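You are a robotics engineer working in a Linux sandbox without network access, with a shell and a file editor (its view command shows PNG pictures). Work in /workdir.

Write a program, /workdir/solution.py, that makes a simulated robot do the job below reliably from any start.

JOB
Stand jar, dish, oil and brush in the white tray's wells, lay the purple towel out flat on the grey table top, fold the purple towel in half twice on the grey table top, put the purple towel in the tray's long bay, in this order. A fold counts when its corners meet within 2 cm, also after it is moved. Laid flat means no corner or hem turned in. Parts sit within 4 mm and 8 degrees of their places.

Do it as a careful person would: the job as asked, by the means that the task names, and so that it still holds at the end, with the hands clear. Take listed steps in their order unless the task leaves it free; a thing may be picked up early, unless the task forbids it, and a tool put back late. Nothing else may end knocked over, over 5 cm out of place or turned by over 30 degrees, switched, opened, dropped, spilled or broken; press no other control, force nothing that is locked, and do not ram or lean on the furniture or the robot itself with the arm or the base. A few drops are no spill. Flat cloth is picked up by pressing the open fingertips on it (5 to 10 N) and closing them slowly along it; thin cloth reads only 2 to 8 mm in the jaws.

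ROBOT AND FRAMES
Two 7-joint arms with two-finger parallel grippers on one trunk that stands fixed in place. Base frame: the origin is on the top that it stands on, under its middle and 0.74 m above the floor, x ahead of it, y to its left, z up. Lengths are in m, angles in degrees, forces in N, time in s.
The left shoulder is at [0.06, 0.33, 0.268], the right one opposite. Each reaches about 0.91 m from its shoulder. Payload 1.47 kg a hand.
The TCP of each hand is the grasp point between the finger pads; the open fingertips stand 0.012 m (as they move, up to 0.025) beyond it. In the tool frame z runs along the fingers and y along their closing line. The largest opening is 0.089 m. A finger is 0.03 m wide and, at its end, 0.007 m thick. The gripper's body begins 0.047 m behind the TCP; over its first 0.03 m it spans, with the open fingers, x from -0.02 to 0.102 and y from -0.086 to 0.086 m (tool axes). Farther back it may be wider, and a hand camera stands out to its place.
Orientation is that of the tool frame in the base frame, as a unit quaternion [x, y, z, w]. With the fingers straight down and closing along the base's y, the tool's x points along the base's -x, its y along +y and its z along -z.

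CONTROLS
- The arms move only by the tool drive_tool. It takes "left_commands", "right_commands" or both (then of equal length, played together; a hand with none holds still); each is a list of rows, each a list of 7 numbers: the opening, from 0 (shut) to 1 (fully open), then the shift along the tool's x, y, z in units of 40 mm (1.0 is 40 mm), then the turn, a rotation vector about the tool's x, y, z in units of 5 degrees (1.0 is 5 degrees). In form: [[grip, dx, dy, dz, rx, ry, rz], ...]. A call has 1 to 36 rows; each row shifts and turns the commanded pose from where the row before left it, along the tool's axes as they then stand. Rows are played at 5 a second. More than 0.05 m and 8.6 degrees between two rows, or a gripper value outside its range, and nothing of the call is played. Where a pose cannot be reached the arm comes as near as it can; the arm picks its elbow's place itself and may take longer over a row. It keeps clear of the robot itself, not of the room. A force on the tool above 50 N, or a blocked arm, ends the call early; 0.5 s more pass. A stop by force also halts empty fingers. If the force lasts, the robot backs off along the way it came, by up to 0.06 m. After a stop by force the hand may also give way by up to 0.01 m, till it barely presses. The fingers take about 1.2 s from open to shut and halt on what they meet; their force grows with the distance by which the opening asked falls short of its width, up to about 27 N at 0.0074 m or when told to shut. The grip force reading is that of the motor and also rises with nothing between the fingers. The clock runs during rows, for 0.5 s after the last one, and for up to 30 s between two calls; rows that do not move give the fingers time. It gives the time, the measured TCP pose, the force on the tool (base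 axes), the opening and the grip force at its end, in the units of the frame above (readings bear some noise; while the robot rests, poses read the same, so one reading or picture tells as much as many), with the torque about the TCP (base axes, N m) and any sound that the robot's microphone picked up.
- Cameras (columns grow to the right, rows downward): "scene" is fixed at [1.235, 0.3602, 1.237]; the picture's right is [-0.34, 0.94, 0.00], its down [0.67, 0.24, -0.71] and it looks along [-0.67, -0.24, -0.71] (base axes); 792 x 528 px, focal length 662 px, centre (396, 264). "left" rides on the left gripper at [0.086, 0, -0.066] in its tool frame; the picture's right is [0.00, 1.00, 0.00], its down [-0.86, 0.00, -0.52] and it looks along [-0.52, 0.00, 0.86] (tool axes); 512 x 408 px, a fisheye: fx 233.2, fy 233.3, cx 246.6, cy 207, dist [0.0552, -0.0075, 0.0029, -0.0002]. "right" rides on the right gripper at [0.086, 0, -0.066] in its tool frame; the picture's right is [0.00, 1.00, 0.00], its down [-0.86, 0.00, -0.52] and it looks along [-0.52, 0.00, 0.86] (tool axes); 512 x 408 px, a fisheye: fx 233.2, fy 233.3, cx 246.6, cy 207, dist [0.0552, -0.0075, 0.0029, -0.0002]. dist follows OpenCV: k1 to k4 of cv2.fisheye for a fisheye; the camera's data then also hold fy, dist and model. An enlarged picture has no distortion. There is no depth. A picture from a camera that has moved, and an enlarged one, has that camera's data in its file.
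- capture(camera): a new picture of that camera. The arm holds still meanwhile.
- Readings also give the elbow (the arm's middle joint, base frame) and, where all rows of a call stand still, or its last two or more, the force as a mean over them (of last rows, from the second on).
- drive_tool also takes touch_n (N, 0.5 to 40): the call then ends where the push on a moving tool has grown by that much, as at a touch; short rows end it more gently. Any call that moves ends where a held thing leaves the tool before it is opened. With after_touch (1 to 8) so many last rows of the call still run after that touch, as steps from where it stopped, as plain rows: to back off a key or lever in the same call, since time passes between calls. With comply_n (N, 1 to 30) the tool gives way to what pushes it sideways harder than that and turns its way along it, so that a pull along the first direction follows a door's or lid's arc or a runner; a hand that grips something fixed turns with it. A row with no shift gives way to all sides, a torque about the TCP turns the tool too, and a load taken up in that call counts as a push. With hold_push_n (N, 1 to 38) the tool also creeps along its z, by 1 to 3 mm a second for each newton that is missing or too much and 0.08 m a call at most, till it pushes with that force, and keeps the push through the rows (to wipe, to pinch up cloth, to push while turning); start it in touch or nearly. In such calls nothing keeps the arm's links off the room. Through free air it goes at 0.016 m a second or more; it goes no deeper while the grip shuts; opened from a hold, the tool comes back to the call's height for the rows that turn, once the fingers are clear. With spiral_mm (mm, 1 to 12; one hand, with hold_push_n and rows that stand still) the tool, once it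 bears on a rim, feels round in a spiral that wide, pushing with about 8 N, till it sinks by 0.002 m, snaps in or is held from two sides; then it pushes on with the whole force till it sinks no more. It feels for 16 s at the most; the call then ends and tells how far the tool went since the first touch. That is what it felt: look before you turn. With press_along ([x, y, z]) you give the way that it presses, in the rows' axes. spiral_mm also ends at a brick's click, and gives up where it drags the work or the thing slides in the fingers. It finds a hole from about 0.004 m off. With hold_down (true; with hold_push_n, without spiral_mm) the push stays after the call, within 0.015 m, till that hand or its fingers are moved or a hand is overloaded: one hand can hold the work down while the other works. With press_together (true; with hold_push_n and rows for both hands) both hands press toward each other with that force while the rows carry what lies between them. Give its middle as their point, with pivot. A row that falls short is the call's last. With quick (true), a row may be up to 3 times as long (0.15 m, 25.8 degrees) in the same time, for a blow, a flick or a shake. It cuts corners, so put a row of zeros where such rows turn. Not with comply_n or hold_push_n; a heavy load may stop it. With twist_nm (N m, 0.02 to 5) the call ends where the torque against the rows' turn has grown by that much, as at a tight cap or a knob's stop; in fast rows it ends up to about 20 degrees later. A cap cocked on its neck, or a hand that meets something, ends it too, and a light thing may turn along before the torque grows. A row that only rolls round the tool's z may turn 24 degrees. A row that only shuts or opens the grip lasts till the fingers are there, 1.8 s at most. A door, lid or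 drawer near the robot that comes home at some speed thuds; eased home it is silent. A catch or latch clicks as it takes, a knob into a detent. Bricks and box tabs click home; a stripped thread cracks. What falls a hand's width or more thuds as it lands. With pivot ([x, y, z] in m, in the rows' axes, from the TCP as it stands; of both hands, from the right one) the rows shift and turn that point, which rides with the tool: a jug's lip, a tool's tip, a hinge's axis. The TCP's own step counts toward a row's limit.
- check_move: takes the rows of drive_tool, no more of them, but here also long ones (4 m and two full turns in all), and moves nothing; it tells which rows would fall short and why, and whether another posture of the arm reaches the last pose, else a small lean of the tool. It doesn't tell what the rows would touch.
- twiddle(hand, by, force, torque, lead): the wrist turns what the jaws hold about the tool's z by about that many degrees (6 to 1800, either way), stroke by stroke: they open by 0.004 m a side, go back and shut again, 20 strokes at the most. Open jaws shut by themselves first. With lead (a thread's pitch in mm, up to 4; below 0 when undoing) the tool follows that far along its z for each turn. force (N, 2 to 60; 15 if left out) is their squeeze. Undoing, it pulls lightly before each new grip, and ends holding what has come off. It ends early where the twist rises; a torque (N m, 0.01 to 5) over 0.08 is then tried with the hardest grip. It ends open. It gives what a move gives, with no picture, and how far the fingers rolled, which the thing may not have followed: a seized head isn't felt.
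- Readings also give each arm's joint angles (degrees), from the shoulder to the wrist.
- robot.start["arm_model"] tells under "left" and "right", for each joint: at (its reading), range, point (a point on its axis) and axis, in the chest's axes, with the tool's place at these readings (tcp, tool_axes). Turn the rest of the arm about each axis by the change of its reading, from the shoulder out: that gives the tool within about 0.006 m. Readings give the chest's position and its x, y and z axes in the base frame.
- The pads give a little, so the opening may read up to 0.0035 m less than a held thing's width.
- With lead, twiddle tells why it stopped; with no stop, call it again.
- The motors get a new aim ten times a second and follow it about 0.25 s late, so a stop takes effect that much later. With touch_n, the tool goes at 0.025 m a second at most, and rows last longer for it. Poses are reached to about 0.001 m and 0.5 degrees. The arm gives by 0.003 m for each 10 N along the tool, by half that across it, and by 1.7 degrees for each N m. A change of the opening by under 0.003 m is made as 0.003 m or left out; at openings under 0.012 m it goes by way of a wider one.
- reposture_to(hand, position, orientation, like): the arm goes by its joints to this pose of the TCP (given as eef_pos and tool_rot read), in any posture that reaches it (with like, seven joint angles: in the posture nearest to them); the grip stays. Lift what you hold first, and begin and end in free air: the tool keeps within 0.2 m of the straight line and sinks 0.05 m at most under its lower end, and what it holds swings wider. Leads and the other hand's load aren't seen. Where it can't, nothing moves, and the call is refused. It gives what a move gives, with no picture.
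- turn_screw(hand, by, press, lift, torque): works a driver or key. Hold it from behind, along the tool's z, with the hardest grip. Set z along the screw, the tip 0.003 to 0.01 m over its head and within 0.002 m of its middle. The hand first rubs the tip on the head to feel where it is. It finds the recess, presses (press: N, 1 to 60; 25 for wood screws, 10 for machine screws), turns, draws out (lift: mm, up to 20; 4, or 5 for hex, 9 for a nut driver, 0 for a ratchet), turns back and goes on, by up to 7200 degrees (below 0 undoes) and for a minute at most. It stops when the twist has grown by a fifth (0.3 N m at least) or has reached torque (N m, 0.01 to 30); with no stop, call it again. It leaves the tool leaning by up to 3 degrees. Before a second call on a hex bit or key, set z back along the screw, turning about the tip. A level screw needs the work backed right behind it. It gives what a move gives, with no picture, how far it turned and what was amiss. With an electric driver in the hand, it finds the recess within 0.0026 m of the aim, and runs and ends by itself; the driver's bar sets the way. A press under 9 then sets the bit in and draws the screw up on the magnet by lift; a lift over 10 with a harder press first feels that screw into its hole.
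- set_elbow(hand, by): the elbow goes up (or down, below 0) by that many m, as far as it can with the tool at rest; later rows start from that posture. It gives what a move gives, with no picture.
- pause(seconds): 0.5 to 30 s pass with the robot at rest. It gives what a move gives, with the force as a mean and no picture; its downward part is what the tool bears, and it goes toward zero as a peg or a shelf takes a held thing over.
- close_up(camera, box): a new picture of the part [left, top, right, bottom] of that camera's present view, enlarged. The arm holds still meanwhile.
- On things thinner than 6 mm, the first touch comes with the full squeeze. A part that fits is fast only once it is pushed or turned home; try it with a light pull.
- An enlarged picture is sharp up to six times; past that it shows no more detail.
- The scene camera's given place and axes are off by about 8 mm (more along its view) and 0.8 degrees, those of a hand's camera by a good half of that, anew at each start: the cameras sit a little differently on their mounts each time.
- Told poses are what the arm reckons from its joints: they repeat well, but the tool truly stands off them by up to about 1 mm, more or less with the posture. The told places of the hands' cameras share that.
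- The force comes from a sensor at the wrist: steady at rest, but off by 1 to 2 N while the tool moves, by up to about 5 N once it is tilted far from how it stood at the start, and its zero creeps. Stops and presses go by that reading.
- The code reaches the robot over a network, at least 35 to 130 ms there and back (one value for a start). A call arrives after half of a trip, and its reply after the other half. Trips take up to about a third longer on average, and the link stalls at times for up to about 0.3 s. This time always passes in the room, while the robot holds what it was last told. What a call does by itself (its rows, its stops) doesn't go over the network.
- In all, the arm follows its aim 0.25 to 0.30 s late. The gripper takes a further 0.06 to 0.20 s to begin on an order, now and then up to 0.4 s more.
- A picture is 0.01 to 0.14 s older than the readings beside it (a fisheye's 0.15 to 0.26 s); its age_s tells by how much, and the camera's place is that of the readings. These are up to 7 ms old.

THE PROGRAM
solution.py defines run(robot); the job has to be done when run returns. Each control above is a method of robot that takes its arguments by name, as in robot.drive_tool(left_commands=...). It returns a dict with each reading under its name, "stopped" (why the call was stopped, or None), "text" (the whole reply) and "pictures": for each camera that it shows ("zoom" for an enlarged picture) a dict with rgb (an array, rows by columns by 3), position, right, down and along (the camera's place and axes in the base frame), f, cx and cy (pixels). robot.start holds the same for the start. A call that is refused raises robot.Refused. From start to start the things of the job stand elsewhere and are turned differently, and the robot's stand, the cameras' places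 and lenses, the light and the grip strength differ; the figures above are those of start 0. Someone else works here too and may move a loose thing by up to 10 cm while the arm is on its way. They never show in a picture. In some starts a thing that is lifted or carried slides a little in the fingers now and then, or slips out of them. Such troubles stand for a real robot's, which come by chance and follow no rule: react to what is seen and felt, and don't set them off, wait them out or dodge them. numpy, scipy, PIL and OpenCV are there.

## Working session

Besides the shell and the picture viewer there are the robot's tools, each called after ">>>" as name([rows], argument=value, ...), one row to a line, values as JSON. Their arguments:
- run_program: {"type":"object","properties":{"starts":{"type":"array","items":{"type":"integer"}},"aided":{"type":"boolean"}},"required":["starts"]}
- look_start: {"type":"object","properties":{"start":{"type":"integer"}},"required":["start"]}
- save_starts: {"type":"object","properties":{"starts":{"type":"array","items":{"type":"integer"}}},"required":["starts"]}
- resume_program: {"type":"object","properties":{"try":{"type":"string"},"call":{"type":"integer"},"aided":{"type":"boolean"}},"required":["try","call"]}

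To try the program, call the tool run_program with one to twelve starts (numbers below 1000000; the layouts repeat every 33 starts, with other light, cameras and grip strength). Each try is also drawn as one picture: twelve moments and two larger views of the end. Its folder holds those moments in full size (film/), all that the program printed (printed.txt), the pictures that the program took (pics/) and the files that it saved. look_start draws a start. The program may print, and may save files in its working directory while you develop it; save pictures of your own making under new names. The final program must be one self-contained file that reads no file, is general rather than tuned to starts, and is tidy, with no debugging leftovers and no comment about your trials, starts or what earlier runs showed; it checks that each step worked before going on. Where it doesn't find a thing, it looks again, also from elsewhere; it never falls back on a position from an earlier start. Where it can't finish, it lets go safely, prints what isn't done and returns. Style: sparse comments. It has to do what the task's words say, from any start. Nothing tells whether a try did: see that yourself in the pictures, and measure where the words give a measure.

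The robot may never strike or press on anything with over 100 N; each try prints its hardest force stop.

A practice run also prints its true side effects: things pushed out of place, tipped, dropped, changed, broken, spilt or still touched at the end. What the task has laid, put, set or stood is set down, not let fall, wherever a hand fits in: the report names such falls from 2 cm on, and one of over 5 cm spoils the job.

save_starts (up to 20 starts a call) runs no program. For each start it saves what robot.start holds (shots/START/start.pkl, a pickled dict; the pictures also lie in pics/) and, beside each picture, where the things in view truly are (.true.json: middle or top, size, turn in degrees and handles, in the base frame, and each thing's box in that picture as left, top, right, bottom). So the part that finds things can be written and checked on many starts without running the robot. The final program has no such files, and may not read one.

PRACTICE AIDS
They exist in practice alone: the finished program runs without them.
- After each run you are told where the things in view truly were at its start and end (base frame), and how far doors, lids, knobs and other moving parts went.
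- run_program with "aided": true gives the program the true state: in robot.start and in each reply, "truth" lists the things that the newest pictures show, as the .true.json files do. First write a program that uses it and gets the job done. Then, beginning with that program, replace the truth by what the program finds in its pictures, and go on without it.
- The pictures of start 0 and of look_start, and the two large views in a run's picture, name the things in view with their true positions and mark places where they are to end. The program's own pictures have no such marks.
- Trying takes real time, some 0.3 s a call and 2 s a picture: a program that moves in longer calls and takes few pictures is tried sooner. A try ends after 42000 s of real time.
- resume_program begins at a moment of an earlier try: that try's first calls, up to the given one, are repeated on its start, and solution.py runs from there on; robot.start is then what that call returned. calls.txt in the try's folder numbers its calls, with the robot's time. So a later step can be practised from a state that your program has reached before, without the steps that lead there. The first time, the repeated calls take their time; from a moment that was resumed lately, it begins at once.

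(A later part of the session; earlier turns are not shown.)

```bash
cd /workdir && sed -n 860,1320p solution.py
```

```text
        along, other = sorted(self.edges, key=lambda e: -e @ (goal[:2] - self.p))
        return along, perp(along) * np.sign(perp(along) @ other)


class Shape:
    """The towel's outline as pictures show it."""

    grid = Grid((0.0, -0.72), (0.72, 0.6), 0.001)

    def __init__(self, views, z):
        self.views, self.z = views, z
        points = self.grid.points(z)
        seen = [v.sees(points, 2) & ~v.behind_hand(points) for v in views]
        purple = [s & (v.sample(points, v.purple) > 0.5) for v, s in zip(views, seen)]
        bare = np.any([s & ~p for s, p in zip(seen, purple)], axis=0)
        self.raised = np.any(purple, axis=0) & bare
        mask = ndimage.binary_closing(ndimage.binary_opening(np.any(purple, axis=0) & ~bare, iterations=2), iterations=5)
        contours = cv2.findContours(mask.astype(np.uint8), cv2.RETR_EXTERNAL, cv2.CHAIN_APPROX_NONE)[0]
        contour = max(contours, key=cv2.contourArea, default=np.zeros((1, 1, 2), np.int32))
        self.mask = cv2.fillPoly(np.zeros(mask.shape, np.uint8), [contour], 1) > 0
        self.cover = self.mask.sum() * self.grid.cell ** 2 / (SHORT * LONG)
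        self.whole = self.cover > 0.07 and np.any(seen, axis=0)[ndimage.binary_dilation(self.mask, iterations=4)].all()
        line = ndimage.gaussian_filter1d(self.grid.metres(contour[:, 0]), 1.0, axis=0, mode="wrap")
        length = np.r_[0, np.cumsum(np.linalg.norm(np.diff(line, axis=0), axis=1))]
        self.line = np.column_stack([np.interp(np.arange(0, length[-1] + 1e-6, 0.002), length, c) for c in line.T])
        self.middle = (self.line.min(0) + self.line.max(0)) / 2
        self.radius = np.linalg.norm(self.line - self.middle, axis=1).max()

    def read(self, layer, xy):
        j, i = np.moveaxis(np.round(self.grid.cells(xy)).astype(int), -1, 0)
        return layer[i.clip(0, layer.shape[0] - 1), j.clip(0, layer.shape[1] - 1)]

    def corners(self):
        """Sharp, square places of the outline that lie on the table, the cleanest first."""
        line, n = self.line, len(self.line)
        parallax = cv2.GaussianBlur(self.raised.astype(np.float32), (0, 0), 0.009 / self.grid.cell)
        found = []
        for i in range(n):
            sides = [line[(i + s * np.arange(3, 24)) % n] for s in (1, -1)]
            a, b = (unit(s[8] - s[0]) for s in sides)
            if abs(a @ b) > 0.75 or not self.read(self.mask, line[i] + 0.01 * unit(a + b)):
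                continue
            tip = sides[0][0] + a * ((sides[1][0] - sides[0][0]) @ perp(b)) / (a @ perp(b))
            runs = [np.sum(np.maximum.accumulate(np.abs((s - s[0]) @ perp(e))) < 0.002) for s, e in zip(sides, (a, b))]
            a, b = (unit(s[max(r - 1, 8)] - s[0]) for s, r in zip(sides, runs))
            flaw = abs(a @ b) / 0.4 + np.linalg.norm(tip - line[i]) / 0.004 + (42 - sum(runs)) / 20
            found.append(Corner((tip + line[i]) / 2, (a, b), flaw + self.read(parallax, line[i]) / 0.1))
        best = []
        for corner in sorted(found, key=lambda c: c.flaw):
            if all(np.linalg.norm(corner.p - c.p) > 0.025 for c in best):
                best.append(corner)
        return best

    def frame(self):
        """The middle, short way, long way (towards +y) and size of the rectangle around the outline."""
        middle, size, angle = cv2.minAreaRect(self.line.astype(np.float32))
        long_way = perp(way(angle)) if size[0] < size[1] else way(angle)
        long_way = long_way * np.copysign(1, long_way[1])
        return vec(*middle), -perp(long_way), long_way, np.sort(size)

    def quad(self):
        """The outline's four outermost points: near and far at the right end, far and near at the left."""
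        _, short_way, long_way, _ = self.frame()
        return np.array([self.line[np.argmax(self.line @ (a * short_way + b * long_way))]
                         for a, b in ((-1, -1), (1, -1), (1, 1), (-1, 1))])

    def sides(self):
        quad = self.quad()
        return np.linalg.norm(np.roll(quad, -1, 0) - quad, axis=1)

    def dent(self):
        """How far the outline strays from the straight lines between its outermost points."""
        quad = self.quad().astype(np.float32)
        return max(abs(cv2.pointPolygonTest(quad, (float(x), float(y)), True)) for x, y in self.line)

    def is_flat(self, slack):
        return (self.whole and np.abs(self.sides() + 0.004 - (SHORT, LONG) * 2).max() < slack and self.dent() < slack
                and sum(c.flaw < CLEAN + 0.5 for c in self.corners()) >= 4)

    def is_folded(self, times):
        excess = self.frame()[3] - (SHORT / 2, LONG / times)
        allowed = (0.013, 0.025) if times == 1 else (0.024, 0.016)
        return self.whole and excess.min() > -0.008 and np.all(excess < allowed) and self.dent() < 0.022

    def pairs(self):
        """Corners that may share a long edge, the left one first and the likeliest pair first."""
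        corners = [c for c in self.corners() if c.flaw < CLEAN]
        found = []
        for a in corners:
            for b in corners:
                span = np.linalg.norm(b.p - a.p)
                if a.p[1] > b.p[1] and (0.33 if self.cover > 0.6 else 0.1) < span < LONG + 0.02:
                    (ea, na), (eb, nb) = a.edge_to(b.p), b.edge_to(a.p)
                    aim = (ea - eb) @ (b.p - a.p) / span / 2
                    found.append((a.flaw + b.flaw + 10 * abs(LONG - span) + 15 * (1 - aim) - 2 * (na @ nb), a, b))
        return [pair[1:] for pair in sorted(found, key=lambda f: f[0])]


class Pinch:
    """Takes an edge of the towel: one finger pins the cloth, the other sweeps the edge up against it."""

    # how far in it pins, first and last opening, height of the cloth, greatest lean; a harder squeeze leaves a kink
    KINDS = {"corner": (0.03, 0.048, 0, 0.004, 20), "heap": (0.04, 0.06, 0, 0.007, 20),
             "one ply": (0.04, 0.056, 0.003, 0.004, 20), "two plies": (0.055, 0.073, 0.01, 0.007, 30),
             "crease": (0.036, 0.06, 0.0115, 0.015, 20)}

    def __init__(self, kind, edge, inward, heading, run_in=(0, 0)):
        self.inward, self.heading, self.run_in = inward, heading, at(run_in, 0)
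        self.depth, self.opening, self.shut, self.pile, self.lean = self.KINDS[kind]
        self.fold = max(self.shut + 0.002, 0.008)
        self.edge, self.spot = edge, edge + inward * self.depth
        self.held = self.spot - inward * self.fold / 2

    @classmethod
    def at_corner(cls, hand, corner, goal):
        along, inward = corner.edge_to(goal)
        heading = bearing(along)
        if abs(wrap(heading - radial(hand, corner.p))) > 135:
            heading += 180
        pinch = cls("corner", corner.p + along * CORNER_IN, inward, heading, run_in=0.018 * (along + inward))
        if not pinch.possible(hand):
            pinch.lean = 4
        return pinch

    def closing(self):
        return [self.opening] * 2 + list(np.linspace(self.opening, self.shut, 10)) + [self.shut] * 2

    def pose(self, opening, height=0.001):
        """Leans so that the outer fingertip runs on the table while the inner one rests on the cloth."""
        opening = max(opening, self.fold)
        lean = min(np.degrees(np.arcsin(min(1, self.pile / (opening + 0.007)))), self.lean)
        R = tool(self.heading, lean, bearing(self.inward))
        pin = at(self.spot, (opening + 0.007) * np.sin(np.radians(lean)) + height)
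        return pin - R[:, 1] * np.sign(R[:2, 1] @ self.inward) * opening / 2 - R[:, 2] * tip_reach(opening), R

    def possible(self, hand):
        outer = self.spot - self.inward * (self.opening + 0.004)
        p, R = self.pose(self.opening)
        poses = (self.pose(0), (p - self.run_in, R), (at(p - self.run_in, 0.16), R))
        return np.all(outer < TABLE[1]) and np.all(outer > TABLE[0]) and all(in_reach(hand, *q) for q in poses)


def tips_at(xy, z, R):
    """The pose that has the shut fingertips at a place."""
    return at(xy, z) - R[:, 2] * 0.025, R


# ---------------------------------------------------------------- the job

PARK = {"left": vec(0.27, 0.62, 0.3), "right": vec(0.27, -0.62, 0.3)}
TRAY_TO_FILL = vec(0.4, 0.26, 0.0)
TRAY_ASIDE = vec(0.41, 0.42, -90.0)
TURNING_PLACE = vec(0.41, 0.3)


class Eyes(Arms):
    """The arms with their cameras."""

    def __init__(self, robot):
        super().__init__(robot)
        self.fix = {h: np.zeros(6) for h in HANDS}
        self.tray = None

    def shot(self, hand, target=None, half=100):
        if target is None:
            pic = self.call("capture", camera=hand)["pictures"][hand]
        else:
            d = self.rot(hand).T @ (target - self.pos(hand)) - CAMERA
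            across = vec(d[1], d @ vec(-0.857, 0, -0.515))
            middle = vec(250, 205) + 240 * unit(across) * np.arctan2(np.linalg.norm(across), d @ vec(-0.515, 0, 0.857))
            middle = np.clip(middle, half, vec(511, 407) - half)
            box = [int(x) for x in (*(middle - half), *(middle + half))]
            pic = self.call("close_up", camera=hand, box=box)["pictures"]["zoom"]
        return classify(View(pic, self.fix[hand], (self.rot(hand), self.width(hand))), self.tray)

    def use(self, hand):
        """Gets the other hand out of the way, unless it holds something."""
        if not self.is_shut(other_hand(hand)):
            self.park(other_hand(hand))

    def look(self, hand, xy, z, heading, target=None, half=130):
        """A picture from over a place, enlarged around a target."""
        self.use(hand)
        p = handy(hand, xy, z)
        heading = radial(hand, p) + np.clip(wrap(heading - radial(hand, p)), -150, 150)
        self.travel(hand, p, tool(heading), FULL_OPEN, clear=min(z, 0.2))
        self.fingers({hand: FULL_OPEN})
        return self.shot(hand, target, half)

    def park(self, hand):
        if np.linalg.norm(self.pos(hand) - PARK[hand]) > 0.02:
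            self.travel(hand, PARK[hand], tool(radial(hand, PARK[hand])))


class TrayWork(Eyes):
    def __init__(self, robot):
        super().__init__(robot)
        self.tray_home = None
        self.empty_wells = list(WELLS)

    def find_tray(self):
        """Looks where the tray was last, then around; gives the picture that showed it."""
        near = [] if self.tray is None else [(self.tray[:2], 0.3, wrap(2 * self.tray[2]) / 2)]
        around = [((0.38, 0.28), 0.36, 0), ((0.38, 0.2), 0.36, 80), ((0.38, 0.36), 0.36, -80), ((0.36, 0.05), 0.36, 0)]
        for xy, z, heading in near + around:
            view = self.look("left", xy, z, heading)
            pose, score = spot_tray(view, self.empty_wells, *(() if len(self.empty_wells) > 2 else (self.tray[2], 80)))
            pose, _, met = fit_tray([view], pose, self.empty_wells)
            if score > 0.4 and met > (0.5 if self.fix["left"].any() else 0.1):
                self.tray = pose
                return view
        raise Failed("the tray is nowhere to be seen")

    def calibrate(self, hand):
        """Works out how the hand's camera sits on its mount, from the tray seen from several sides."""
        for attempt in range(3):
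            middle = handy(hand, self.tray, 0.3)[:2]
            out = radial(hand, middle) - 15 * attempt
            side = perp(way(out))
            stops = [(middle - 0.07 * side, 0.27, out + 90), (middle, 0.19, out), (middle + 0.07 * side, 0.27, out - 90),
                     (middle - 0.04 * way(out), 0.31, out + 140)]
            views = [self.look(hand, *stop) for stop in stops]
            pose, fix, met = fit_tray(views, self.tray, self.empty_wells, calibrate=True)
            if met > 0.66 - 0.07 * attempt and np.abs(fix).max() < 0.03:
                self.fix[hand] = fix
                self.tray = pose if hand == "left" else self.tray
                return
            self.find_tray()
        raise Failed("the tray's outline does not fit the pictures")

    def tray_route(self, goal):
        """Poses that lead to the goal; large turns are made where there is room."""
        start, swing = self.tray, wrap(goal[2] - self.tray[2])
        end = vec(goal[0], goal[1], start[2] + swing)
        stops = [start, end]
        if abs(swing) > 10:
            stops[1:1] = [at(TURNING_PLACE, start[2]), at(TURNING_PLACE, end[2])]
        route = [start]
        for a, b in zip(stops, stops[1:]):
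            n = int(max(np.linalg.norm(b[:2] - a[:2]) / 0.009, abs(b[2] - a[2]) / 2.2)) + 1
            route += [a + (b - a) * k / n for k in range(1, n + 1)]
        return route

    def move_tray(self, goal, free_side=0):
        """Slides the tray by its rim, and notes where it was first taken from."""
        for _ in range(8):
            self.find_tray()
            if np.linalg.norm(self.tray[:2] - goal[:2]) < 0.004 and abs(wrap(self.tray[2] - goal[2])) < 1.5:
                return
            route = self.tray_route(goal)
            options = []
            for side in (1, -1):
                for along in (-0.03, -0.07, 0.03):
                    for flip in (90, -90):
                        path = [(at(on_tray(q, (side * 0.0977, along)), 0.031), tool(q[2] + flip)) for q in route]
                        spare = np.minimum.accumulate([plain_posture("left", *q)[1] for q in path])
                        n = int(np.sum(spare > 1))
                        if n > 1 and in_reach("left", at(path[0][0], 0.15), path[0][1]):
                            worth = n / len(route) + min(spare[n - 1], 10) / 200 - abs(along + 0.03) / 4 + 0.02 * (side == free_side)
                            options.append((worth, path[:n]))
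            if not options:
                raise Failed("the tray's rim is out of reach")
            path = max(options, key=lambda o: o[0])[1]
            p, R = path[0]
            self.travel("left", at(p, 0.075), R, 0.02, clear=0.15)
            if not self.go("left", p, R, touch_n=4):
                self.fingers({"left": 0}, rest=1)
                if 0.002 < self.width("left") < 0.008:
                    self.tray_home = self.tray if self.tray_home is None else self.tray_home
                    self.follow({"left": path[1:]}, 0.08)
                    self.tray = route[len(path) - 1]
                self.fingers({"left": 0.02}, rest=1)
            self.go("left", at(self.pos("left"), 0.15), speed=0.15)
        raise Failed("the tray would not go to its place")


SEARCH_ROUND = [("right", vec(0.26, -0.38)), ("right", vec(0.5, -0.36)), ("right", vec(0.3, -0.06)),
                ("left", vec(0.52, 0.05)), ("left", vec(0.28, 0.3)), ("left", vec(0.52, 0.38)),
                ("right", vec(0.05, -0.56)), ("left", vec(0.08, 0.03))]
WELL_DEPTH = 0.013
SEEN = 0.0


class WellWork(TrayWork):
    def __init__(self, robot):
        super().__init__(robot)
        self.room = Room()
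        self.put_backs = 0

    def loose(self):
        return [self.room.things[name] for name in self.empty_wells]

    def survey(self, hand, xy):
        """Looks at a part of the table from three sides and notes the loose things there."""
        r = max(np.linalg.norm(xy[:2] - SHOULDER[hand]), 0.29)
        views = []
        for swing in (6.6 / r, 0, -6.6 / r):
            out = radial(hand, xy) + swing
            views.append(self.look(hand, SHOULDER[hand] + r * way(out), 0.25, out, at(xy, 0.02), 140))
        self.room.learn(views)
        for thing in self.loose():
            known = [t for t in self.room.things.values() if t.views is views or t.name not in self.empty_wells]
            foot, axis, fit = thing.search(views, known)
            if fit > SEEN and np.linalg.norm(foot[:2] - xy[:2]) < 0.2:
                thing.foot, thing.axis, thing.views = foot, axis, views

    def find(self, thing):
        near = [] if thing.foot is None else [(nearer_hand(thing.foot), thing.middle)]
        thing.views = []
        for hand, xy in near + SEARCH_ROUND:
            self.survey(hand, xy)
            if thing.views:
                return
        raise Failed(f"the {thing.name} is nowhere to be seen")

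    def still_there(self, hand, thing):
        """Looks at a thing from where the hand is; sharpens its pose, or forgets it if it is not there."""
        view = self.shot(hand, thing.middle, 110)
        if thing.shown(view) < 0.8:
            return True
        rest = thing.lowest(thing.foot, thing.axis)
        foot, axis, _ = thing.refine(thing.views[:3] + [view], thing.foot, thing.axis, (rest, rest), 0.003,
                                     upright=thing.axis[2] == 1)
        if thing.match([view], foot[None], axis[None])[0] < SEEN - 0.15:
            if thing.doubted is not None and np.linalg.norm(thing.doubted - thing.foot) < 0.006:
                return True
            thing.views, thing.doubted = [], thing.foot
            return False
        thing.foot, thing.axis, thing.views = foot, axis, thing.views[:3] + [view]
        return True

    def approach(self, grip):
        self.use(grip.hand)
        self.travel(grip.hand, grip.p + UP * HOVER, grip.R, max(grip.opening, 0.07), clear=grip.p[2] + HOVER + 0.04)
        return self.still_there(grip.hand, grip.thing)

    def shut_on(self, grip):
        """Comes down from above and closes; tells whether the fingers have the thing."""
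        hand, thing = grip.hand, grip.thing
        self.go(hand, at(grip.p, self.pos(hand)[2]), grip.R, grip.opening)
        if self.pos(hand)[2] > grip.p[2] + 0.003 and self.go(hand, grip.p, grip.R, touch_n=3):
            if self.pos(hand)[2] > grip.p[2] + 0.005:
                return False
            self.go(hand, self.pos(hand) + UP * 0.002)
        width = GRIP_BANDS[thing.name][2]
        self.fingers({hand: width - 0.002}, steps=4)
        self.fingers({hand: 0}, rest=1)
        return width - 0.005 < self.width(hand) < 2 * thing.radius + 0.004

    def let_go(self, hand, opening, rise=HOVER):
        self.opening[hand] = self.width(hand)
        self.fingers({hand: max(opening, self.width(hand))}, steps=3, rest=1)
        if rise:
            self.go(hand, self.pos(hand) + UP * rise, speed=0.12)

    def give_up_grip(self, grip):
        self.let_go(grip.hand, grip.opening)
        grip.thing.views = []

    def carry(self, grip, p, R):
        """Lifts the held thing just clear of what is in the way and brings it over a pose; False if it is lost."""
        hand, thing, start = grip.hand, grip.thing, self.pos(grip.hand)
        load = np.vstack([HAND_BODY, finger_points(grip.opening), (thing.points() - grip.p) @ grip.R])
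        poses = best_arc(hand, (start, grip.R), (p, R))[0]
        for lift in (0.035, 0.06, 0.085, 0.11):
            swept = np.vstack([q + UP * lift + load @ S.T for q, S in poses])
            if min(*self.room.gaps(swept, thing), self.room.above_floor(swept)) > 0.014:
                break
        stopped = self.go(hand, start + UP * lift, speed=0.1)
        stopped = stopped or self.follow({hand: [(q + UP * lift, S) for q, S in poses]}, 0.15)
        if self.width(hand) < GRIP_BANDS[thing.name][2] - 0.005:
            thing.foot = at(self.pos(hand), 0)
            return False
        if stopped:
            self.settle(hand, p + UP * 0.14, R)
        return True

    def fetch(self, grip):
        """Brings a thing to the middle of the table: stood up, or else laid so that it can be stood up."""
        hand, thing = grip.hand, grip.thing
        try:
            if not self.approach(grip):
                return
            grip = plan_grip(self.room, hand, thing, near=grip) or grip
        finally:
            thing.tried.append(grip)
        p, R, foot, axis = plan_place(self.room, grip, grip.over_foot > 0.003)
        if not (self.shut_on(grip) and self.carry(grip, p, R)):
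            return self.give_up_grip(grip)
        self.go(hand, p + UP * 0.03, R, speed=0.12)
        if not self.go(hand, p + UP * 0.008, R, touch_n=2):
            self.go(hand, p - UP * 0.008, R, speed=0.012, touch_n=2)
        self.let_go(hand, grip.opening)
        thing.foot, thing.axis, thing.views, thing.staged = foot, axis, [], axis[2] == 1

    def check_wells(self):
        """Measures the tray from opposite sides, so that the camera's own error cancels, and notes what sits in it."""
        for attempt in range(3):
            row = on_tray(self.tray, (0, WELLS["jar"][1]))
            views = [self.look("left", row, 0.16, self.tray[2] + side, at(row, PLATE_TOP), 130) for side in (90, -90)]
            pose, _, met = fit_tray(views, self.tray, self.empty_wells)
            if met > 0.2:
                self.tray = pose if self.empty_wells else self.tray
                empty = [name for name, thing in self.room.things.items()
                         if name in self.empty_wells or not (thing.sits(views, pose) or thing.sits(views, self.tray))]
                if empty == self.empty_wells or attempt:
                    self.empty_wells = empty
                    return
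            self.find_tray()
        raise Failed("the wells are not where the tray's outline puts them")

    def seat(self, thing):
        """Takes a standing thing from above, centres it by two grips crosswise and lowers it into its well."""
        hand, height = "left", SEAT_GRIP[thing.name]
        self.check_wells()
        if np.linalg.norm(self.tray[:2] - TRAY_TO_FILL[:2]) > 0.04 or abs(self.tray[2]) > 15:
            self.move_tray(TRAY_TO_FILL)
            return
        opening = min(2 * thing.radius + 0.022, FULL_OPEN)
        R, across = tool(self.tray[2]), tool(self.tray[2] + 90)
        if not self.approach(Grip(hand, thing, thing.foot + UP * height, across, opening)):
            return
        first, grip = (Grip(hand, thing, thing.foot + UP * height, S, opening) for S in (across, R))
        if not self.shut_on(first):
            return self.give_up_grip(first)
        self.let_go(hand, opening, 0)
        well = at(on_tray(self.tray, WELLS[thing.name][:2]), PLATE_TOP)
        brim, depth = well + UP * height, min(WELL_DEPTH, height - 0.025)
        if not (self.shut_on(grip) and self.carry(grip, brim - UP * 0.012, R)):
            return self.give_up_grip(grip)
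        self.call("set_elbow", hand=hand, by=0.1)
        self.go(hand, brim + UP * 0.02, R, speed=0.1)
        if self.put_backs < 3 and tray_agrees(self.shot(hand), self.tray, self.empty_wells[1:]) < 0.5:
            return self.put_back(grip)
        if not self.go(hand, brim + UP * 0.004, R, touch_n=3):
            self.go(hand, brim - UP * (depth + 0.005), R, speed=0.012, touch_n=3)
        if self.pos(hand)[2] > brim[2] - depth + 0.004 and self.width(hand) > 0.01:
            self.fingers({hand: 0}, rest=2, hold_push_n=8, spiral_mm=4)
        self.let_go(hand, 2 * thing.radius + 0.012)
        self.empty_wells.remove(thing.name)
        self.check_wells()

    def put_back(self, grip):
        """The tray is not where it was: sets the held thing down where it came from and looks for the tray."""
        self.put_backs += 1
        here = Grip(grip.hand, grip.thing, grip.p, self.rot(grip.hand), grip.opening)
        if self.carry(here, grip.p, grip.R):
            self.go(grip.hand, grip.p - UP * 0.006, grip.R, touch_n=2)
        self.give_up_grip(grip)
        self.find_tray()

    def ready(self, thing):
        """Whether the left hand can take the thing from straight above."""
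        if thing.axis[2] < 0.99 or not all(in_reach("left", at(thing.foot, z), tool(-45)) for z in (0.04, 0.19)):
            return False
        around = np.array([thing.foot + at(way(a) * (thing.radius + 0.025), 0.02) for a in range(0, 360, 20)])
        return min(self.room.gaps(around, thing)) > 0.008 and thing.foot[1] > -0.22

    def fill_wells(self):
        for _ in range(30):
            if not self.empty_wells:
```

```bash
cd /workdir && sed -n 1320,1766p solution.py
```

```text
            if not self.empty_wells:
                return
            thing = self.loose()[0]
            if not thing.views and not thing.staged:
                self.find(thing)
            thing.staged = False
            self.room.survey(self.tray)
            if self.ready(thing):
                self.seat(thing)
                continue
            plans = []
            for other in self.loose():
                if other.views and not self.ready(other) and (not plans or plans[0].score < 18):
                    plans += filter(None, [plan_grip(self.room, nearer_hand(other.foot), other)])
            if not plans:
                raise Failed(f"there is no room for the fingers around the {thing.name}")
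            self.fetch(max(plans, key=lambda g: g.score + 6 * (g.thing is thing)))
        raise Failed("the wells could not be filled")


class TowelWork(WellWork):
    def __init__(self, robot):
        super().__init__(robot)
        self.towel = None

    def outline(self, hand, xy, z, close=False):
        """The towel seen from two sides, so that what stands up from the table shows."""
        height, target = (0.25, at(xy, 0.02)) if close else (0.3, None)
        shifts = sorted((vec(0, -0.07), vec(0, 0.07)), key=lambda s: np.linalg.norm(xy + s - self.pos(hand)[:2]))
        return Shape([self.look(hand, xy + s, height, 0, target, 110) for s in shifts], z)

    def see_towel(self, z=0.004):
        """The whole outline, looked for where the towel was last and then around."""
        places = [vec(0.47, -0.36), LAYOUT, vec(0.4, 0.32), vec(0.22, -0.05)]
        places = places if self.towel is None else [self.towel] + places
        for _ in range(7):
            xy = places.pop(0)
            hand = nearer_hand(xy - (0, 0.06))
            shape = self.outline(hand, xy, z)
            off = np.linalg.norm(shape.middle - xy)
            if shape.whole and off < 0.12:
                self.towel = shape.middle
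                close = self.outline(hand, shape.middle, z, True) if shape.radius < 0.15 else shape
                return close if close.whole else shape
            if shape.cover > 0.03 and off > 0.02:
                places.insert(0, shape.middle)
            if not places:
                break
        raise Failed("the towel is nowhere to be seen")

    def sharpen(self, hand, corner, shape):
        """Where the outermost edges at a corner cross, measured from straight above."""
        heading = 90 if hand == "right" else -90
        view = self.look(hand, corner - way(heading) * CAMERA[0], 0.16, heading, at(corner, 0), 70)
        points = Grid(corner - 0.035, corner + 0.035, 0.0005).points(shape.z)
        cloth = points[ndimage.binary_opening(view.sample(points, view.purple) > 0.5, iterations=2)]
        outward = np.array([w * np.sign(w @ (corner - shape.middle)) for w in shape.frame()[1:3]])
        beyond = (cloth[:, :2] - corner) @ outward.T
        beyond = beyond[(beyond > -0.025).all(1)].max(0, initial=-1)
        if np.abs(beyond).max() > 0.028:
            raise Failed("the towel's corner is not where it was")
        return corner + beyond @ outward

    def pinch(self, pinches, push=8):
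        """Pinches with one hand or both; tells whether all of them hold cloth."""
        paths = {}
        for hand in sorted(pinches, key=lambda h: abs(self.pos(h)[1])):
            pinch = pinches[hand]
            p, R = pinch.pose(pinch.opening, 0.006)
            self.travel(hand, p - pinch.run_in + UP * 0.095, R, pinch.opening, clear=0.16)
            paths[hand] = [(p - pinch.run_in + UP * 0.02, R), (p - pinch.run_in, R), (p - pinch.run_in, R), (p, R)]
        self.follow(paths, 0.1)
        level = {}
        for hand, pinch in pinches.items():
            p, R = pinch.pose(pinch.opening)
            self.go(hand, p, R, touch_n=4)
            level[hand] = 0.001 + max(self.pos(hand)[2] - p[2], 0)
        self.follow({h: [(*p.pose(w, level[h]), w) for w in p.closing()] for h, p in pinches.items()}, hold_push_n=push)
        return self.holds(pinches)

    def holds(self, hands):
        return all(self.width(hand) > 0.001 for hand in hands)

    def move_cloth(self, paths, speed):
        """Follows the paths; tells whether the hands got to their ends with the cloth."""
        legs = [{h: path[part] for h, path in paths.items()} for part in (slice(1), slice(1, None))]
        return all(not self.follow(leg, speed) and self.holds(leg) for leg in legs)

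    def release(self, hands, opening):
        """Opens the fingers, draws them back along themselves and rises."""
        self.fingers({h: max(opening, self.opening[h]) for h in hands}, steps=2, rest=2)
        paths = {}
        for h in hands:
            back, R = self.pos(h) - self.rot(h)[:, 2] * 0.04, self.rot(h)
            paths[h] = [(back, R), (at(back, max(back[2], 0.15)), tool(split(R)[0]))]
        self.follow(paths, 0.12)

    def stroke_off(self, ways, z, opening):
        """Opens the leading fingers; the trailing ones then smooth the pinched edge out as the hands leave."""
        stroke = [(opening / 2 - 0.004, z + 0.002)] * 2 + [(0.03, z), (opening + 0.03, z), (opening + 0.035, z + 0.02)]
        paths = {}
        for h, out in ways.items():
            tips, R = (self.pos(h) + self.rot(h)[:, 2] * 0.025)[:2], tool(split(self.rot(h))[0])
            paths[h] = [(*tips_at(tips + f * out, height, R), opening) for f, height in stroke]
        self.follow(paths, 0.04)
        self.follow({h: [(at(self.pos(h), 0.15), self.rot(h))] for h in ways}, 0.15)

    def hands_off(self):
        """Lets go of the cloth, after lowering what hangs from a hand."""
        for hand in HANDS:
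            if self.is_shut(hand) and self.holds([hand]) and self.pos(hand)[2] > 0.09:
                low = at((self.pos(hand)[:2] + LAYOUT) / 2, 0.07)
                self.go(hand, low, tool(split(self.rot(hand))[0]), speed=0.15)
        low = [h for h in HANDS if self.is_shut(h) or self.pos(h)[2] < 0.09]
        if low:
            self.release(low, 0.04)

    def lay(self, pinches):
        """Lifts the towel by both hands, draws it taut and lays it down; gives the span between the hands."""
        out = {"left": 1, "right": -1}
        edge = self.pos("left")[:2] - self.pos("right")[:2]
        side = 1 if sum(p.inward for p in pinches.values()) @ perp(edge) > 0 else -1
        span, hang = np.clip(np.linalg.norm(edge), 0.28, 0.35), SHORT - 0.03
        R = {h: tool(np.copysign(90, self.rot(h)[:2, 0] @ edge)) for h in HANDS}

        def bar(steps):
            """Places of both hands; x counts from where the held edge is to end."""
            return {h: [tips_at(LAYOUT + vec(side * (SHORT / 2 - 0.017 + x), out[h] * span / 2), z, R[h])
                        for x, z in steps] for h in HANDS}

        raised = [(-0.19, hang + 0.05)]
        if not self.move_cloth({h: [(self.pos(h) + UP * 0.06, self.rot(h))] + p for h, p in bar(raised).items()}, 0.15):
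            return 0
        span = np.hypot(SHORT, LONG) - 0.055
        self.follow(bar(raised), touch_n=3.5)
        span = np.linalg.norm(self.pos("left") - self.pos("right")) - 0.006
        if span > LONG - 0.01:
            side, hang = -1, 0.21
        self.towel = LAYOUT
        steps = [(-hang - 0.06, hang + 0.05), (-hang - 0.02, hang + 0.005), (-0.045, 0.025), (-0.025, 0.011), (0, 0.009)]
        if not (self.holds(HANDS) and self.move_cloth(bar(steps), 0.15)):
            return 0
        if span < LONG - 0.01:
            self.stroke_off({h: vec(side, 0.2 * out[h]) for h in HANDS}, 0.007, 0.036)
        return span

    def spread(self, pinches):
        """Lays the towel out by two corners. If they prove opposite, the right hand changes to a third one."""
        if self.lay(pinches) < LONG - 0.01:
            return
        self.release(["right"], 0.04)
        held = self.pos("left")[:2]
        for tip in self.outline("right", LAYOUT - (0, 0.16), 0.006).corners():
            if tip.p[0] > held[0] + 0.1 and abs(np.linalg.norm(tip.p - held) - LONG + 0.03) < 0.05:
                pinches = {"right": Pinch.at_corner("right", tip, held)}
                if pinches["right"].possible("right") and self.pinch(pinches):
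                    self.lay(pinches)
                return

    def slide(self, shape, shift, swing):
        """Slides and turns the towel as it lies, under the right hand's fingertips."""
        lead = max(((shape.line - shape.middle) @ unit(shift)).max() - 0.07, 0)
        cloth = shape.grid.points(0)[ndimage.distance_transform_edt(shape.mask) > 0.02][:, :2]
        spot = cloth[np.argmin(np.linalg.norm(cloth - shape.middle - lead * unit(shift), axis=1))]
        heading = wrap(2 * bearing(shift) - swing - 90) / 2 + 45
        self.use("right")
        self.travel("right", at(spot, 0.09), tool(heading), 0.08)
        self.go("right", at(spot, 0.014), touch_n=4)
        self.go("right", self.pos("right") + at(shift, 0), tool(heading + swing), speed=0.08)
        self.go("right", at(self.pos("right"), 0.16))
        self.towel = shape.middle + shift

    def draw_out(self, corner, other):
        """The left hand draws a corner away from another, which the right hand then takes; gives its pinch."""
        pinch = Pinch.at_corner("left", corner, other.p)
        self.use("left")
        if not self.pinch({"left": pinch}):
            return None
        goal = vec(0.5, other.p[1] + 0.33)
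        swing = wrap(bearing(other.p - goal) - bearing(corner.edge_to(other.p)[0]))
        path = [tips_at(pinch.held + f * (goal - pinch.held), z, tool(pinch.heading + min(1.5 * f, 1) * swing))
                for f, z in ((0.03, 0.04), (0.4, 0.12), (1, 0.08))]
        self.towel = (goal + other.p) / 2
        if not self.move_cloth({"left": path}, 0.1):
            return None
        for tip in self.outline("right", other.p - (0, 0.07), 0.004).corners():
            pinch = Pinch.at_corner("right", tip, goal)
            if np.linalg.norm(tip.p - other.p) < 0.12 and tip.flaw < CLEAN + 1 and pinch.possible("right"):
                return pinch
        return None

    def first_hold(self, shape, turn_no):
        """A pinch for the right hand: at a corner that lies on the table, else anywhere on the outline."""
        options = []
        for corner in shape.corners()[:4]:
            pinches = [Pinch.at_corner("right", corner, corner.p + edge) for edge in corner.edges]
            pinches.sort(key=lambda p: self.room.read(self.room.floor, p.edge - p.inward * 0.02))
            options += [p for p in pinches if p.possible("right") and corner.flaw < CLEAN + 1][:1]
        if options and turn_no % 4 < 3:
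            return options[turn_no % len(options)]
        n = len(shape.line)
        for i in np.argsort(np.linalg.norm(shape.line - vec(0.45, -0.3), axis=1))[::10]:
            along = unit(shape.line[(i + 8) % n] - shape.line[i - 8])
            inward = perp(along) * (1 if shape.read(shape.mask, shape.line[i] + 0.012 * perp(along)) else -1)
            pinch = Pinch("heap", shape.line[i], inward, bearing(along * np.sign(along @ way(radial("right", shape.line[i])))))
            if pinch.possible("right"):
                return pinch
        raise Failed("the towel is out of reach")

    def unravel(self, shape, turn_no):
        """Hung by one corner and trailed over the table, the towel offers the opposite one to the other hand."""
        self.use("right")
        first = self.first_hold(shape, turn_no)
        if not self.pinch({"right": first}):
            return
        here, x = self.pos("right"), LAYOUT[0] + 0.02
        hang = [(here + UP * 0.05, self.rot("right")), (handy("right", here, 0.25), tool(20)),
                (vec(x, 0.06, 0.53), tool(60, 30, 40)), (vec(x, 0.0, 0.46), tool(60, 20, 40)),
                (vec(x, -0.19, 0.25), tool(70)), (vec(x, -0.42, 0.045), tool(70, 20, 90))]
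        self.towel = vec(x, -0.2)
        if not self.move_cloth({"right": hang}, 0.18):
            return
        shape = self.outline("left", vec(x, 0.04), 0.004)
        tips = [c for c in shape.corners() if c.p[1] > shape.line[:, 1].max() - 0.04]
        tip = tips[0] if tips else Corner(shape.line[np.argmax(shape.line[:, 1])], (way(-45), way(-135)), 9)
        pinches = {"left": Pinch.at_corner("left", tip, self.pos("right"))}
        if pinches["left"].possible("left") and self.pinch(pinches):
            self.spread(pinches)

    def flatten(self, shape, turn_no):
        """One step towards a flat towel."""
        pairs = shape.pairs()
        shift = (HEAP_PLACE if shape.cover < 0.6 else LAYOUT) - shape.middle
        for a, b in pairs if np.linalg.norm(shift) < 0.1 or shape.cover > 0.6 else []:
            pinches = {"left": Pinch.at_corner("left", a, b.p), "right": Pinch.at_corner("right", b, a.p)}
            apart = a.p[1] - b.p[1] > 0.27
            if (apart or b.p[1] < -0.04) and all(p.possible(h) for h, p in pinches.items()):
                pinches = pinches if apart else {"right": self.draw_out(a, b)}
                if pinches["right"] and self.pinch(pinches):
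                    self.spread(pinches)
                return
        swing = np.clip(wrap(-100 - bearing(pairs[0][1].p - pairs[0][0].p)), -45, 45) if pairs else 0
        if pairs and (np.linalg.norm(shift) > 0.03 or abs(swing) > 25):
            self.slide(shape, shift, swing)
        else:
            self.unravel(shape, turn_no)

    def square_up(self, shape, goal):
        """Both hands slide the flat towel by its leading corners."""
        middle, across, long_way, _ = shape.frame()
        lead = np.copysign(SHORT / 2 - 0.05, goal[0] - middle[0])
        paths = {}
        for hand in sorted(HANDS, key=lambda h: abs(self.pos(h)[1])):
            out = (LONG / 2 - 0.045) * (1 if hand == "left" else -1)
            spot = middle + across * lead + long_way * out
            self.travel(hand, at(spot, 0.06), tool(bearing(-long_way * out)), 0.04, clear=0.16)
            self.go(hand, at(spot, 0.02), touch_n=4)
            paths[hand] = [(at(goal + (lead, out * 1.01), self.pos(hand)[2]), tool(-np.copysign(90, out)))]
        self.follow(paths, 0.05)
        self.follow({h: [(at(self.pos(h), 0.15), self.rot(h))] for h in HANDS}, 0.12)
        self.towel = goal

    def fold_once(self, shape):
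        """Both hands bring the far long edge over onto the near one."""
        quad = shape.quad()
        if np.abs(quad - LAYOUT).max(0)[0] > SHORT / 2 + 0.024 or abs(shape.middle[1] - LAYOUT[1]) > 0.035:
            return self.square_up(shape, LAYOUT)
        near_right, far_right, far_left, near_left = (
            self.sharpen(hand, corner, shape) for hand, corner in zip(("right", "right", "left", "left"), quad))
        along = unit(far_right - far_left)
        inward = -perp(along)
        ends = {"left": (far_left, near_left, along), "right": (far_right, near_right, -along)}
        pinches = {h: Pinch("one ply", far + CORNER_IN * e, inward, bearing(e)) for h, (far, _, e) in ends.items()}
        if not all(p.possible(h) for h, p in pinches.items()):
            return self.square_up(shape, LAYOUT + inward * 0.012)
        if not self.pinch(pinches):
            return
        # share of the way, height, lean, and how much the hands draw apart
        sweep = [(0.1, 0.03, -10, 0.001), (0.25, 0.066, 0, 0.002), (0.5, 0.082, 0, 0.002),
                 (0.78, 0.066, 0, 0.002), (0.98, 0.035, 0, 0.002), (1, 0.017, 0, 0.001)]
        paths = {}
        for h, (_, near, e) in ends.items():
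            a, b = pinches[h].held, near - inward * 0.045 + CORNER_IN * e + along * PLY_SHIFT
            paths[h] = [tips_at(a + (b - a) * f - e * apart, z, tool(bearing(e), lean, bearing(-inward)))
                        for f, z, lean, apart in sweep]
        if self.move_cloth(paths, 0.1):
            self.stroke_off({h: inward for h in HANDS}, 0.015, 0.05)
            self.towel = shape.middle + inward * SHORT / 4
        else:
            self.fold_back(pinches, 0.008)

    def fold_back(self, pinches, z):
        """Takes what is left in the fingers back to where it came from."""
        self.follow({h: [tips_at(p.spot, z, tool(p.heading))] for h, p in pinches.items()}, 0.1)
        self.stroke_off({h: -p.inward for h, p in pinches.items()}, z, 0.036)

    def fold_again(self, shape):
        """The right hand brings the left end over onto the right one; the left pins it there while it lets go."""
        _, across, long_way, _ = shape.frame()
        right, left = (self.sharpen("right", corner, shape) for corner in shape.quad()[[0, 3]])
        pinch = Pinch("two plies", left + across * 0.035, -long_way, bearing(-across))
        if not pinch.possible("right"):
            return self.slide(shape, -long_way * 0.03, 0)
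        if not self.pinch({"right": pinch}):
            return
        a, b = pinch.held, right + across * 0.032 + long_way * 0.049
        sweep = [(0.07, 0.042, -20), (0.24, 0.107, 0), (0.5, 0.135, 20), (0.75, 0.107, 40), (0.93, 0.055, 50),
                 (1, 0.034, 50), (1, 0.022, 50)]
        path = [tips_at(a + (b - a) * f, z, tool(pinch.heading, lean, bearing(long_way))) for f, z, lean in sweep]
        self.towel = shape.middle - long_way * LONG / 4
        if not self.move_cloth({"right": path}, 0.1):
            return
        spot = right + across * 0.06 + long_way * 0.118
        self.travel("left", at(spot, 0.07), tool(bearing(long_way)), 0.06)
        self.go("left", at(spot, 0.02), touch_n=5)
        R = self.rot("right")
        upper = R[:, 1] * np.sign(R[2, 1])
        self.go("right", self.pos("right") + upper * (0.034 - self.width("right")) / 2, R, 0.034, speed=0.03)
        self.release(["right"], 0.034)
        self.go("left", at(spot, 0.15), speed=0.1)

    def stow(self, shape):
        """The left hand draws the packet by its last crease over the tray's end into the bay."""
        middle, _, long_way, size = shape.frame()
        pinch = Pinch("crease", middle + long_way * size[1] / 2, -long_way, bearing(-perp(long_way)))
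        self.use("left")
        if not self.pinch({"left": pinch}, push=6):
            return
        ahead = perp(way(self.tray[2]))

        def pose(xy, z, towards, lean=15):
            return tips_at(xy, z, tool(bearing(-perp(towards)), lean, bearing(towards)))

        level = self.pos("left")[2] - pinch.pose(0)[0][2]
        path = [pose(pinch.held, level + 0.025, long_way, -20), pose(pinch.held + long_way * 0.01, level + 0.03, long_way)]
        path += [pose(on_tray(self.tray, (0, y)), z, ahead) for y, z in ((-0.215, 0.06), (-0.03, 0.06), (0.025, 0.04), (0.043, 0.02))
                 if y > min(off_tray(self.tray, pinch.held)[1] + 0.01, 0.04)]
        self.towel = on_tray(self.tray, (0, -0.036))
        if self.move_cloth({"left": path}, 0.08):
            self.go("left", self.pos("left") + at(ahead, 0) * 0.012, opening=0.04, speed=0.03)
            self.fingers({"left": 0.04}, rest=1)
            self.go("left", self.pos("left") + UP * 0.12, speed=0.1)


class Job(TowelWork):
    def __init__(self, robot):
        super().__init__(robot)
        self.folds = None  # the folds found good since the towel lay flat
        self.turns = 0

    def get_bearings(self):
        self.find_tray()
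        for hand in HANDS:
            if not self.fix[hand].any():
                self.calibrate(hand)

    def stand_things(self):
        self.move_tray(TRAY_TO_FILL)
        self.fill_wells()

    def fold_towel(self):
        self.move_tray(TRAY_ASIDE)
        self.room.survey(self.tray)
        for _ in range(12):
            shape = self.see_towel({None: 0.004, 0: 0.008}.get(self.folds, 0.014))
            if shape.is_flat(0.016):
                self.folds = 0
                self.fold_once(shape)
            elif self.folds is not None and shape.is_folded(1):
                self.folds = 1
                self.fold_again(shape)
            elif self.folds and shape.is_folded(2):
                self.folds = 2
                return
            else:
                self.folds = None
                self.flatten(shape, self.turns)
                self.turns += 1
            self.hands_off()
        raise Failed("the towel would not lie flat" if self.folds is None else "the towel's corners would not meet")

    def in_bay(self, shape):
        spots = off_tray(self.tray, shape.line)
        return np.all(spots > BAY[0] - 0.004) and np.all(spots < BAY[1] + 0.004)

    def stow_towel(self):
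        shape = self.see_towel(0.014)
        middle, _, long_way, _ = shape.frame()
        if off_tray(self.tray, shape.line)[:, 1].max() < -TRAY_HALF[1] or abs(self.tray[2]) > 30:
            self.move_tray(at(middle + long_way * 0.365, bearing(long_way) - 90))
            shape = self.see_towel(0.014)
        if not self.in_bay(shape):
            self.stow(shape)
            self.hands_off()
            self.find_tray()
        self.check_towel()

    def check_towel(self):
        shape = self.see_towel(0.018)
        if not self.in_bay(shape):
            raise Failed("the towel does not lie within the bay")
        if not shape.is_folded(2):
            raise Failed("the folds have come apart")

    def tidy_up(self):
        self.fill_wells()
        if self.tray_home is not None:
            self.move_tray(self.tray_home, -np.sign(off_tray(self.tray, self.towel)[0]))
        self.towel = on_tray(self.tray, (0, -0.036))
        self.check_towel()
        self.check_wells()
        if self.empty_wells:
            raise Failed("not in its well: " + ", ".join(self.empty_wells))

    def withdraw(self):
        """Sets down whatever is held and takes the hands out of the way."""
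        for hand in HANDS:
            if self.towel is None and self.is_shut(hand) and self.holds([hand]):
                self.go(hand, at(self.pos(hand), 0.026), touch_n=3)
                self.let_go(hand, self.width(hand) + 0.02)
        self.hands_off()
        for hand in sorted(HANDS, key=lambda h: -self.pos(h)[2]):
            self.park(hand)

    def attempt(self, step, tries):
        """Runs a step until it works; gives what stood in its way otherwise."""
        for _ in range(tries):
            try:
                return step()
            except (Failed, self.robot.Refused) as error:
                trouble = str(error)
                if step != self.withdraw:
                    self.attempt(self.withdraw, 2)
        return trouble


def run(robot):
    job = Job(robot)
    steps = [("finding the tray", job.get_bearings), ("standing the things in the wells", job.stand_things),
             ("laying the towel flat and folding it", job.fold_towel), ("putting the towel in the bay", job.stow_towel),
             ("sliding the tray back and checking it", job.tidy_up), ("taking the hands away", job.withdraw)]
    for k, (_, step) in enumerate(steps):
        trouble = job.attempt(step, 3)
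        if trouble:
            print(f"Not done: {', '.join(name for name, _ in steps[k:])} ({trouble}).")
            return
    print("Done.")
```

```bash
cd /workdir && for d in runs/065_*; do echo "$d: $(ls $d | tr '\n' ' ') calls=$(wc -l < $d/calls.txt) $(tail -1 $d/calls.txt) pics=$(ls $d/pics 2>/dev/null | wc -l)"; done; head -20 runs/065_start1010/calls.txt; ls runs/065_start1010/film
```

```text
runs/065_start1003: calls.txt film film.png pics printed.txt solution.py  calls=573 573 995.2 s reposture_to pics=208
runs/065_start1005: calls.txt film film.png pics printed.txt solution.py  calls=526 526 943.2 s reposture_to pics=188
runs/065_start1007: calls.txt film film.png pics printed.txt solution.py  calls=561 561 1037.4 s reposture_to pics=200
runs/065_start1010: calls.txt film film.png pics printed.txt solution.py  calls=659 659 1182.2 s reposture_to pics=230
runs/065_start1011: calls.txt film film.png pics printed.txt solution.py  calls=572 572 1007.0 s reposture_to pics=208
runs/065_start1013: calls.txt film film.png pics printed.txt solution.py  calls=542 542 984.2 s reposture_to pics=190
runs/065_start1014: calls.txt film film.png pics printed.txt solution.py  calls=599 599 1099.2 s reposture_to pics=212
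runs/065_start1015: calls.txt film film.png pics printed.txt solution.py  calls=549 549 1011.7 s reposture_to pics=196
runs/065_start1016: calls.txt film film.png pics printed.txt solution.py  calls=570 570 1064.7 s reposture_to pics=202
runs/065_start1017: calls.txt film film.png pics printed.txt solution.py  calls=549 549 1007.3 s reposture_to pics=196
runs/065_start1018: calls.txt film film.png pics printed.txt solution.py  calls=567 567 1040.0 s reposture_to pics=198
runs/065_start1019: calls.txt film film.png pics printed.txt solution.py  calls=606 606 1131.2 s reposture_to pics=210
1 3.7 s reposture_to
2 7.5 s reposture_to
3 8.3 s drive_tool
4 8.4 s capture
5 15.3 s reposture_to
6 16.2 s drive_tool
7 16.2 s capture
8 19.2 s reposture_to
9 20.0 s drive_tool
10 20.1 s capture
11 23.1 s reposture_to
12 23.9 s drive_tool
13 24.0 s capture
14 29.7 s reposture_to
15 30.5 s drive_tool
16 30.6 s capture
17 35.1 s reposture_to
18 38.9 s reposture_to
19 40.5 s drive_tool
20 40.5 s capture
00_0s.png
01_40s.png
02_82s.png
03_144s.png
04_206s.png
05_287s.png
06_402s.png
07_553s.png
08_730s.png
09_908s.png
10_1063s.png
11_1182s.png
```

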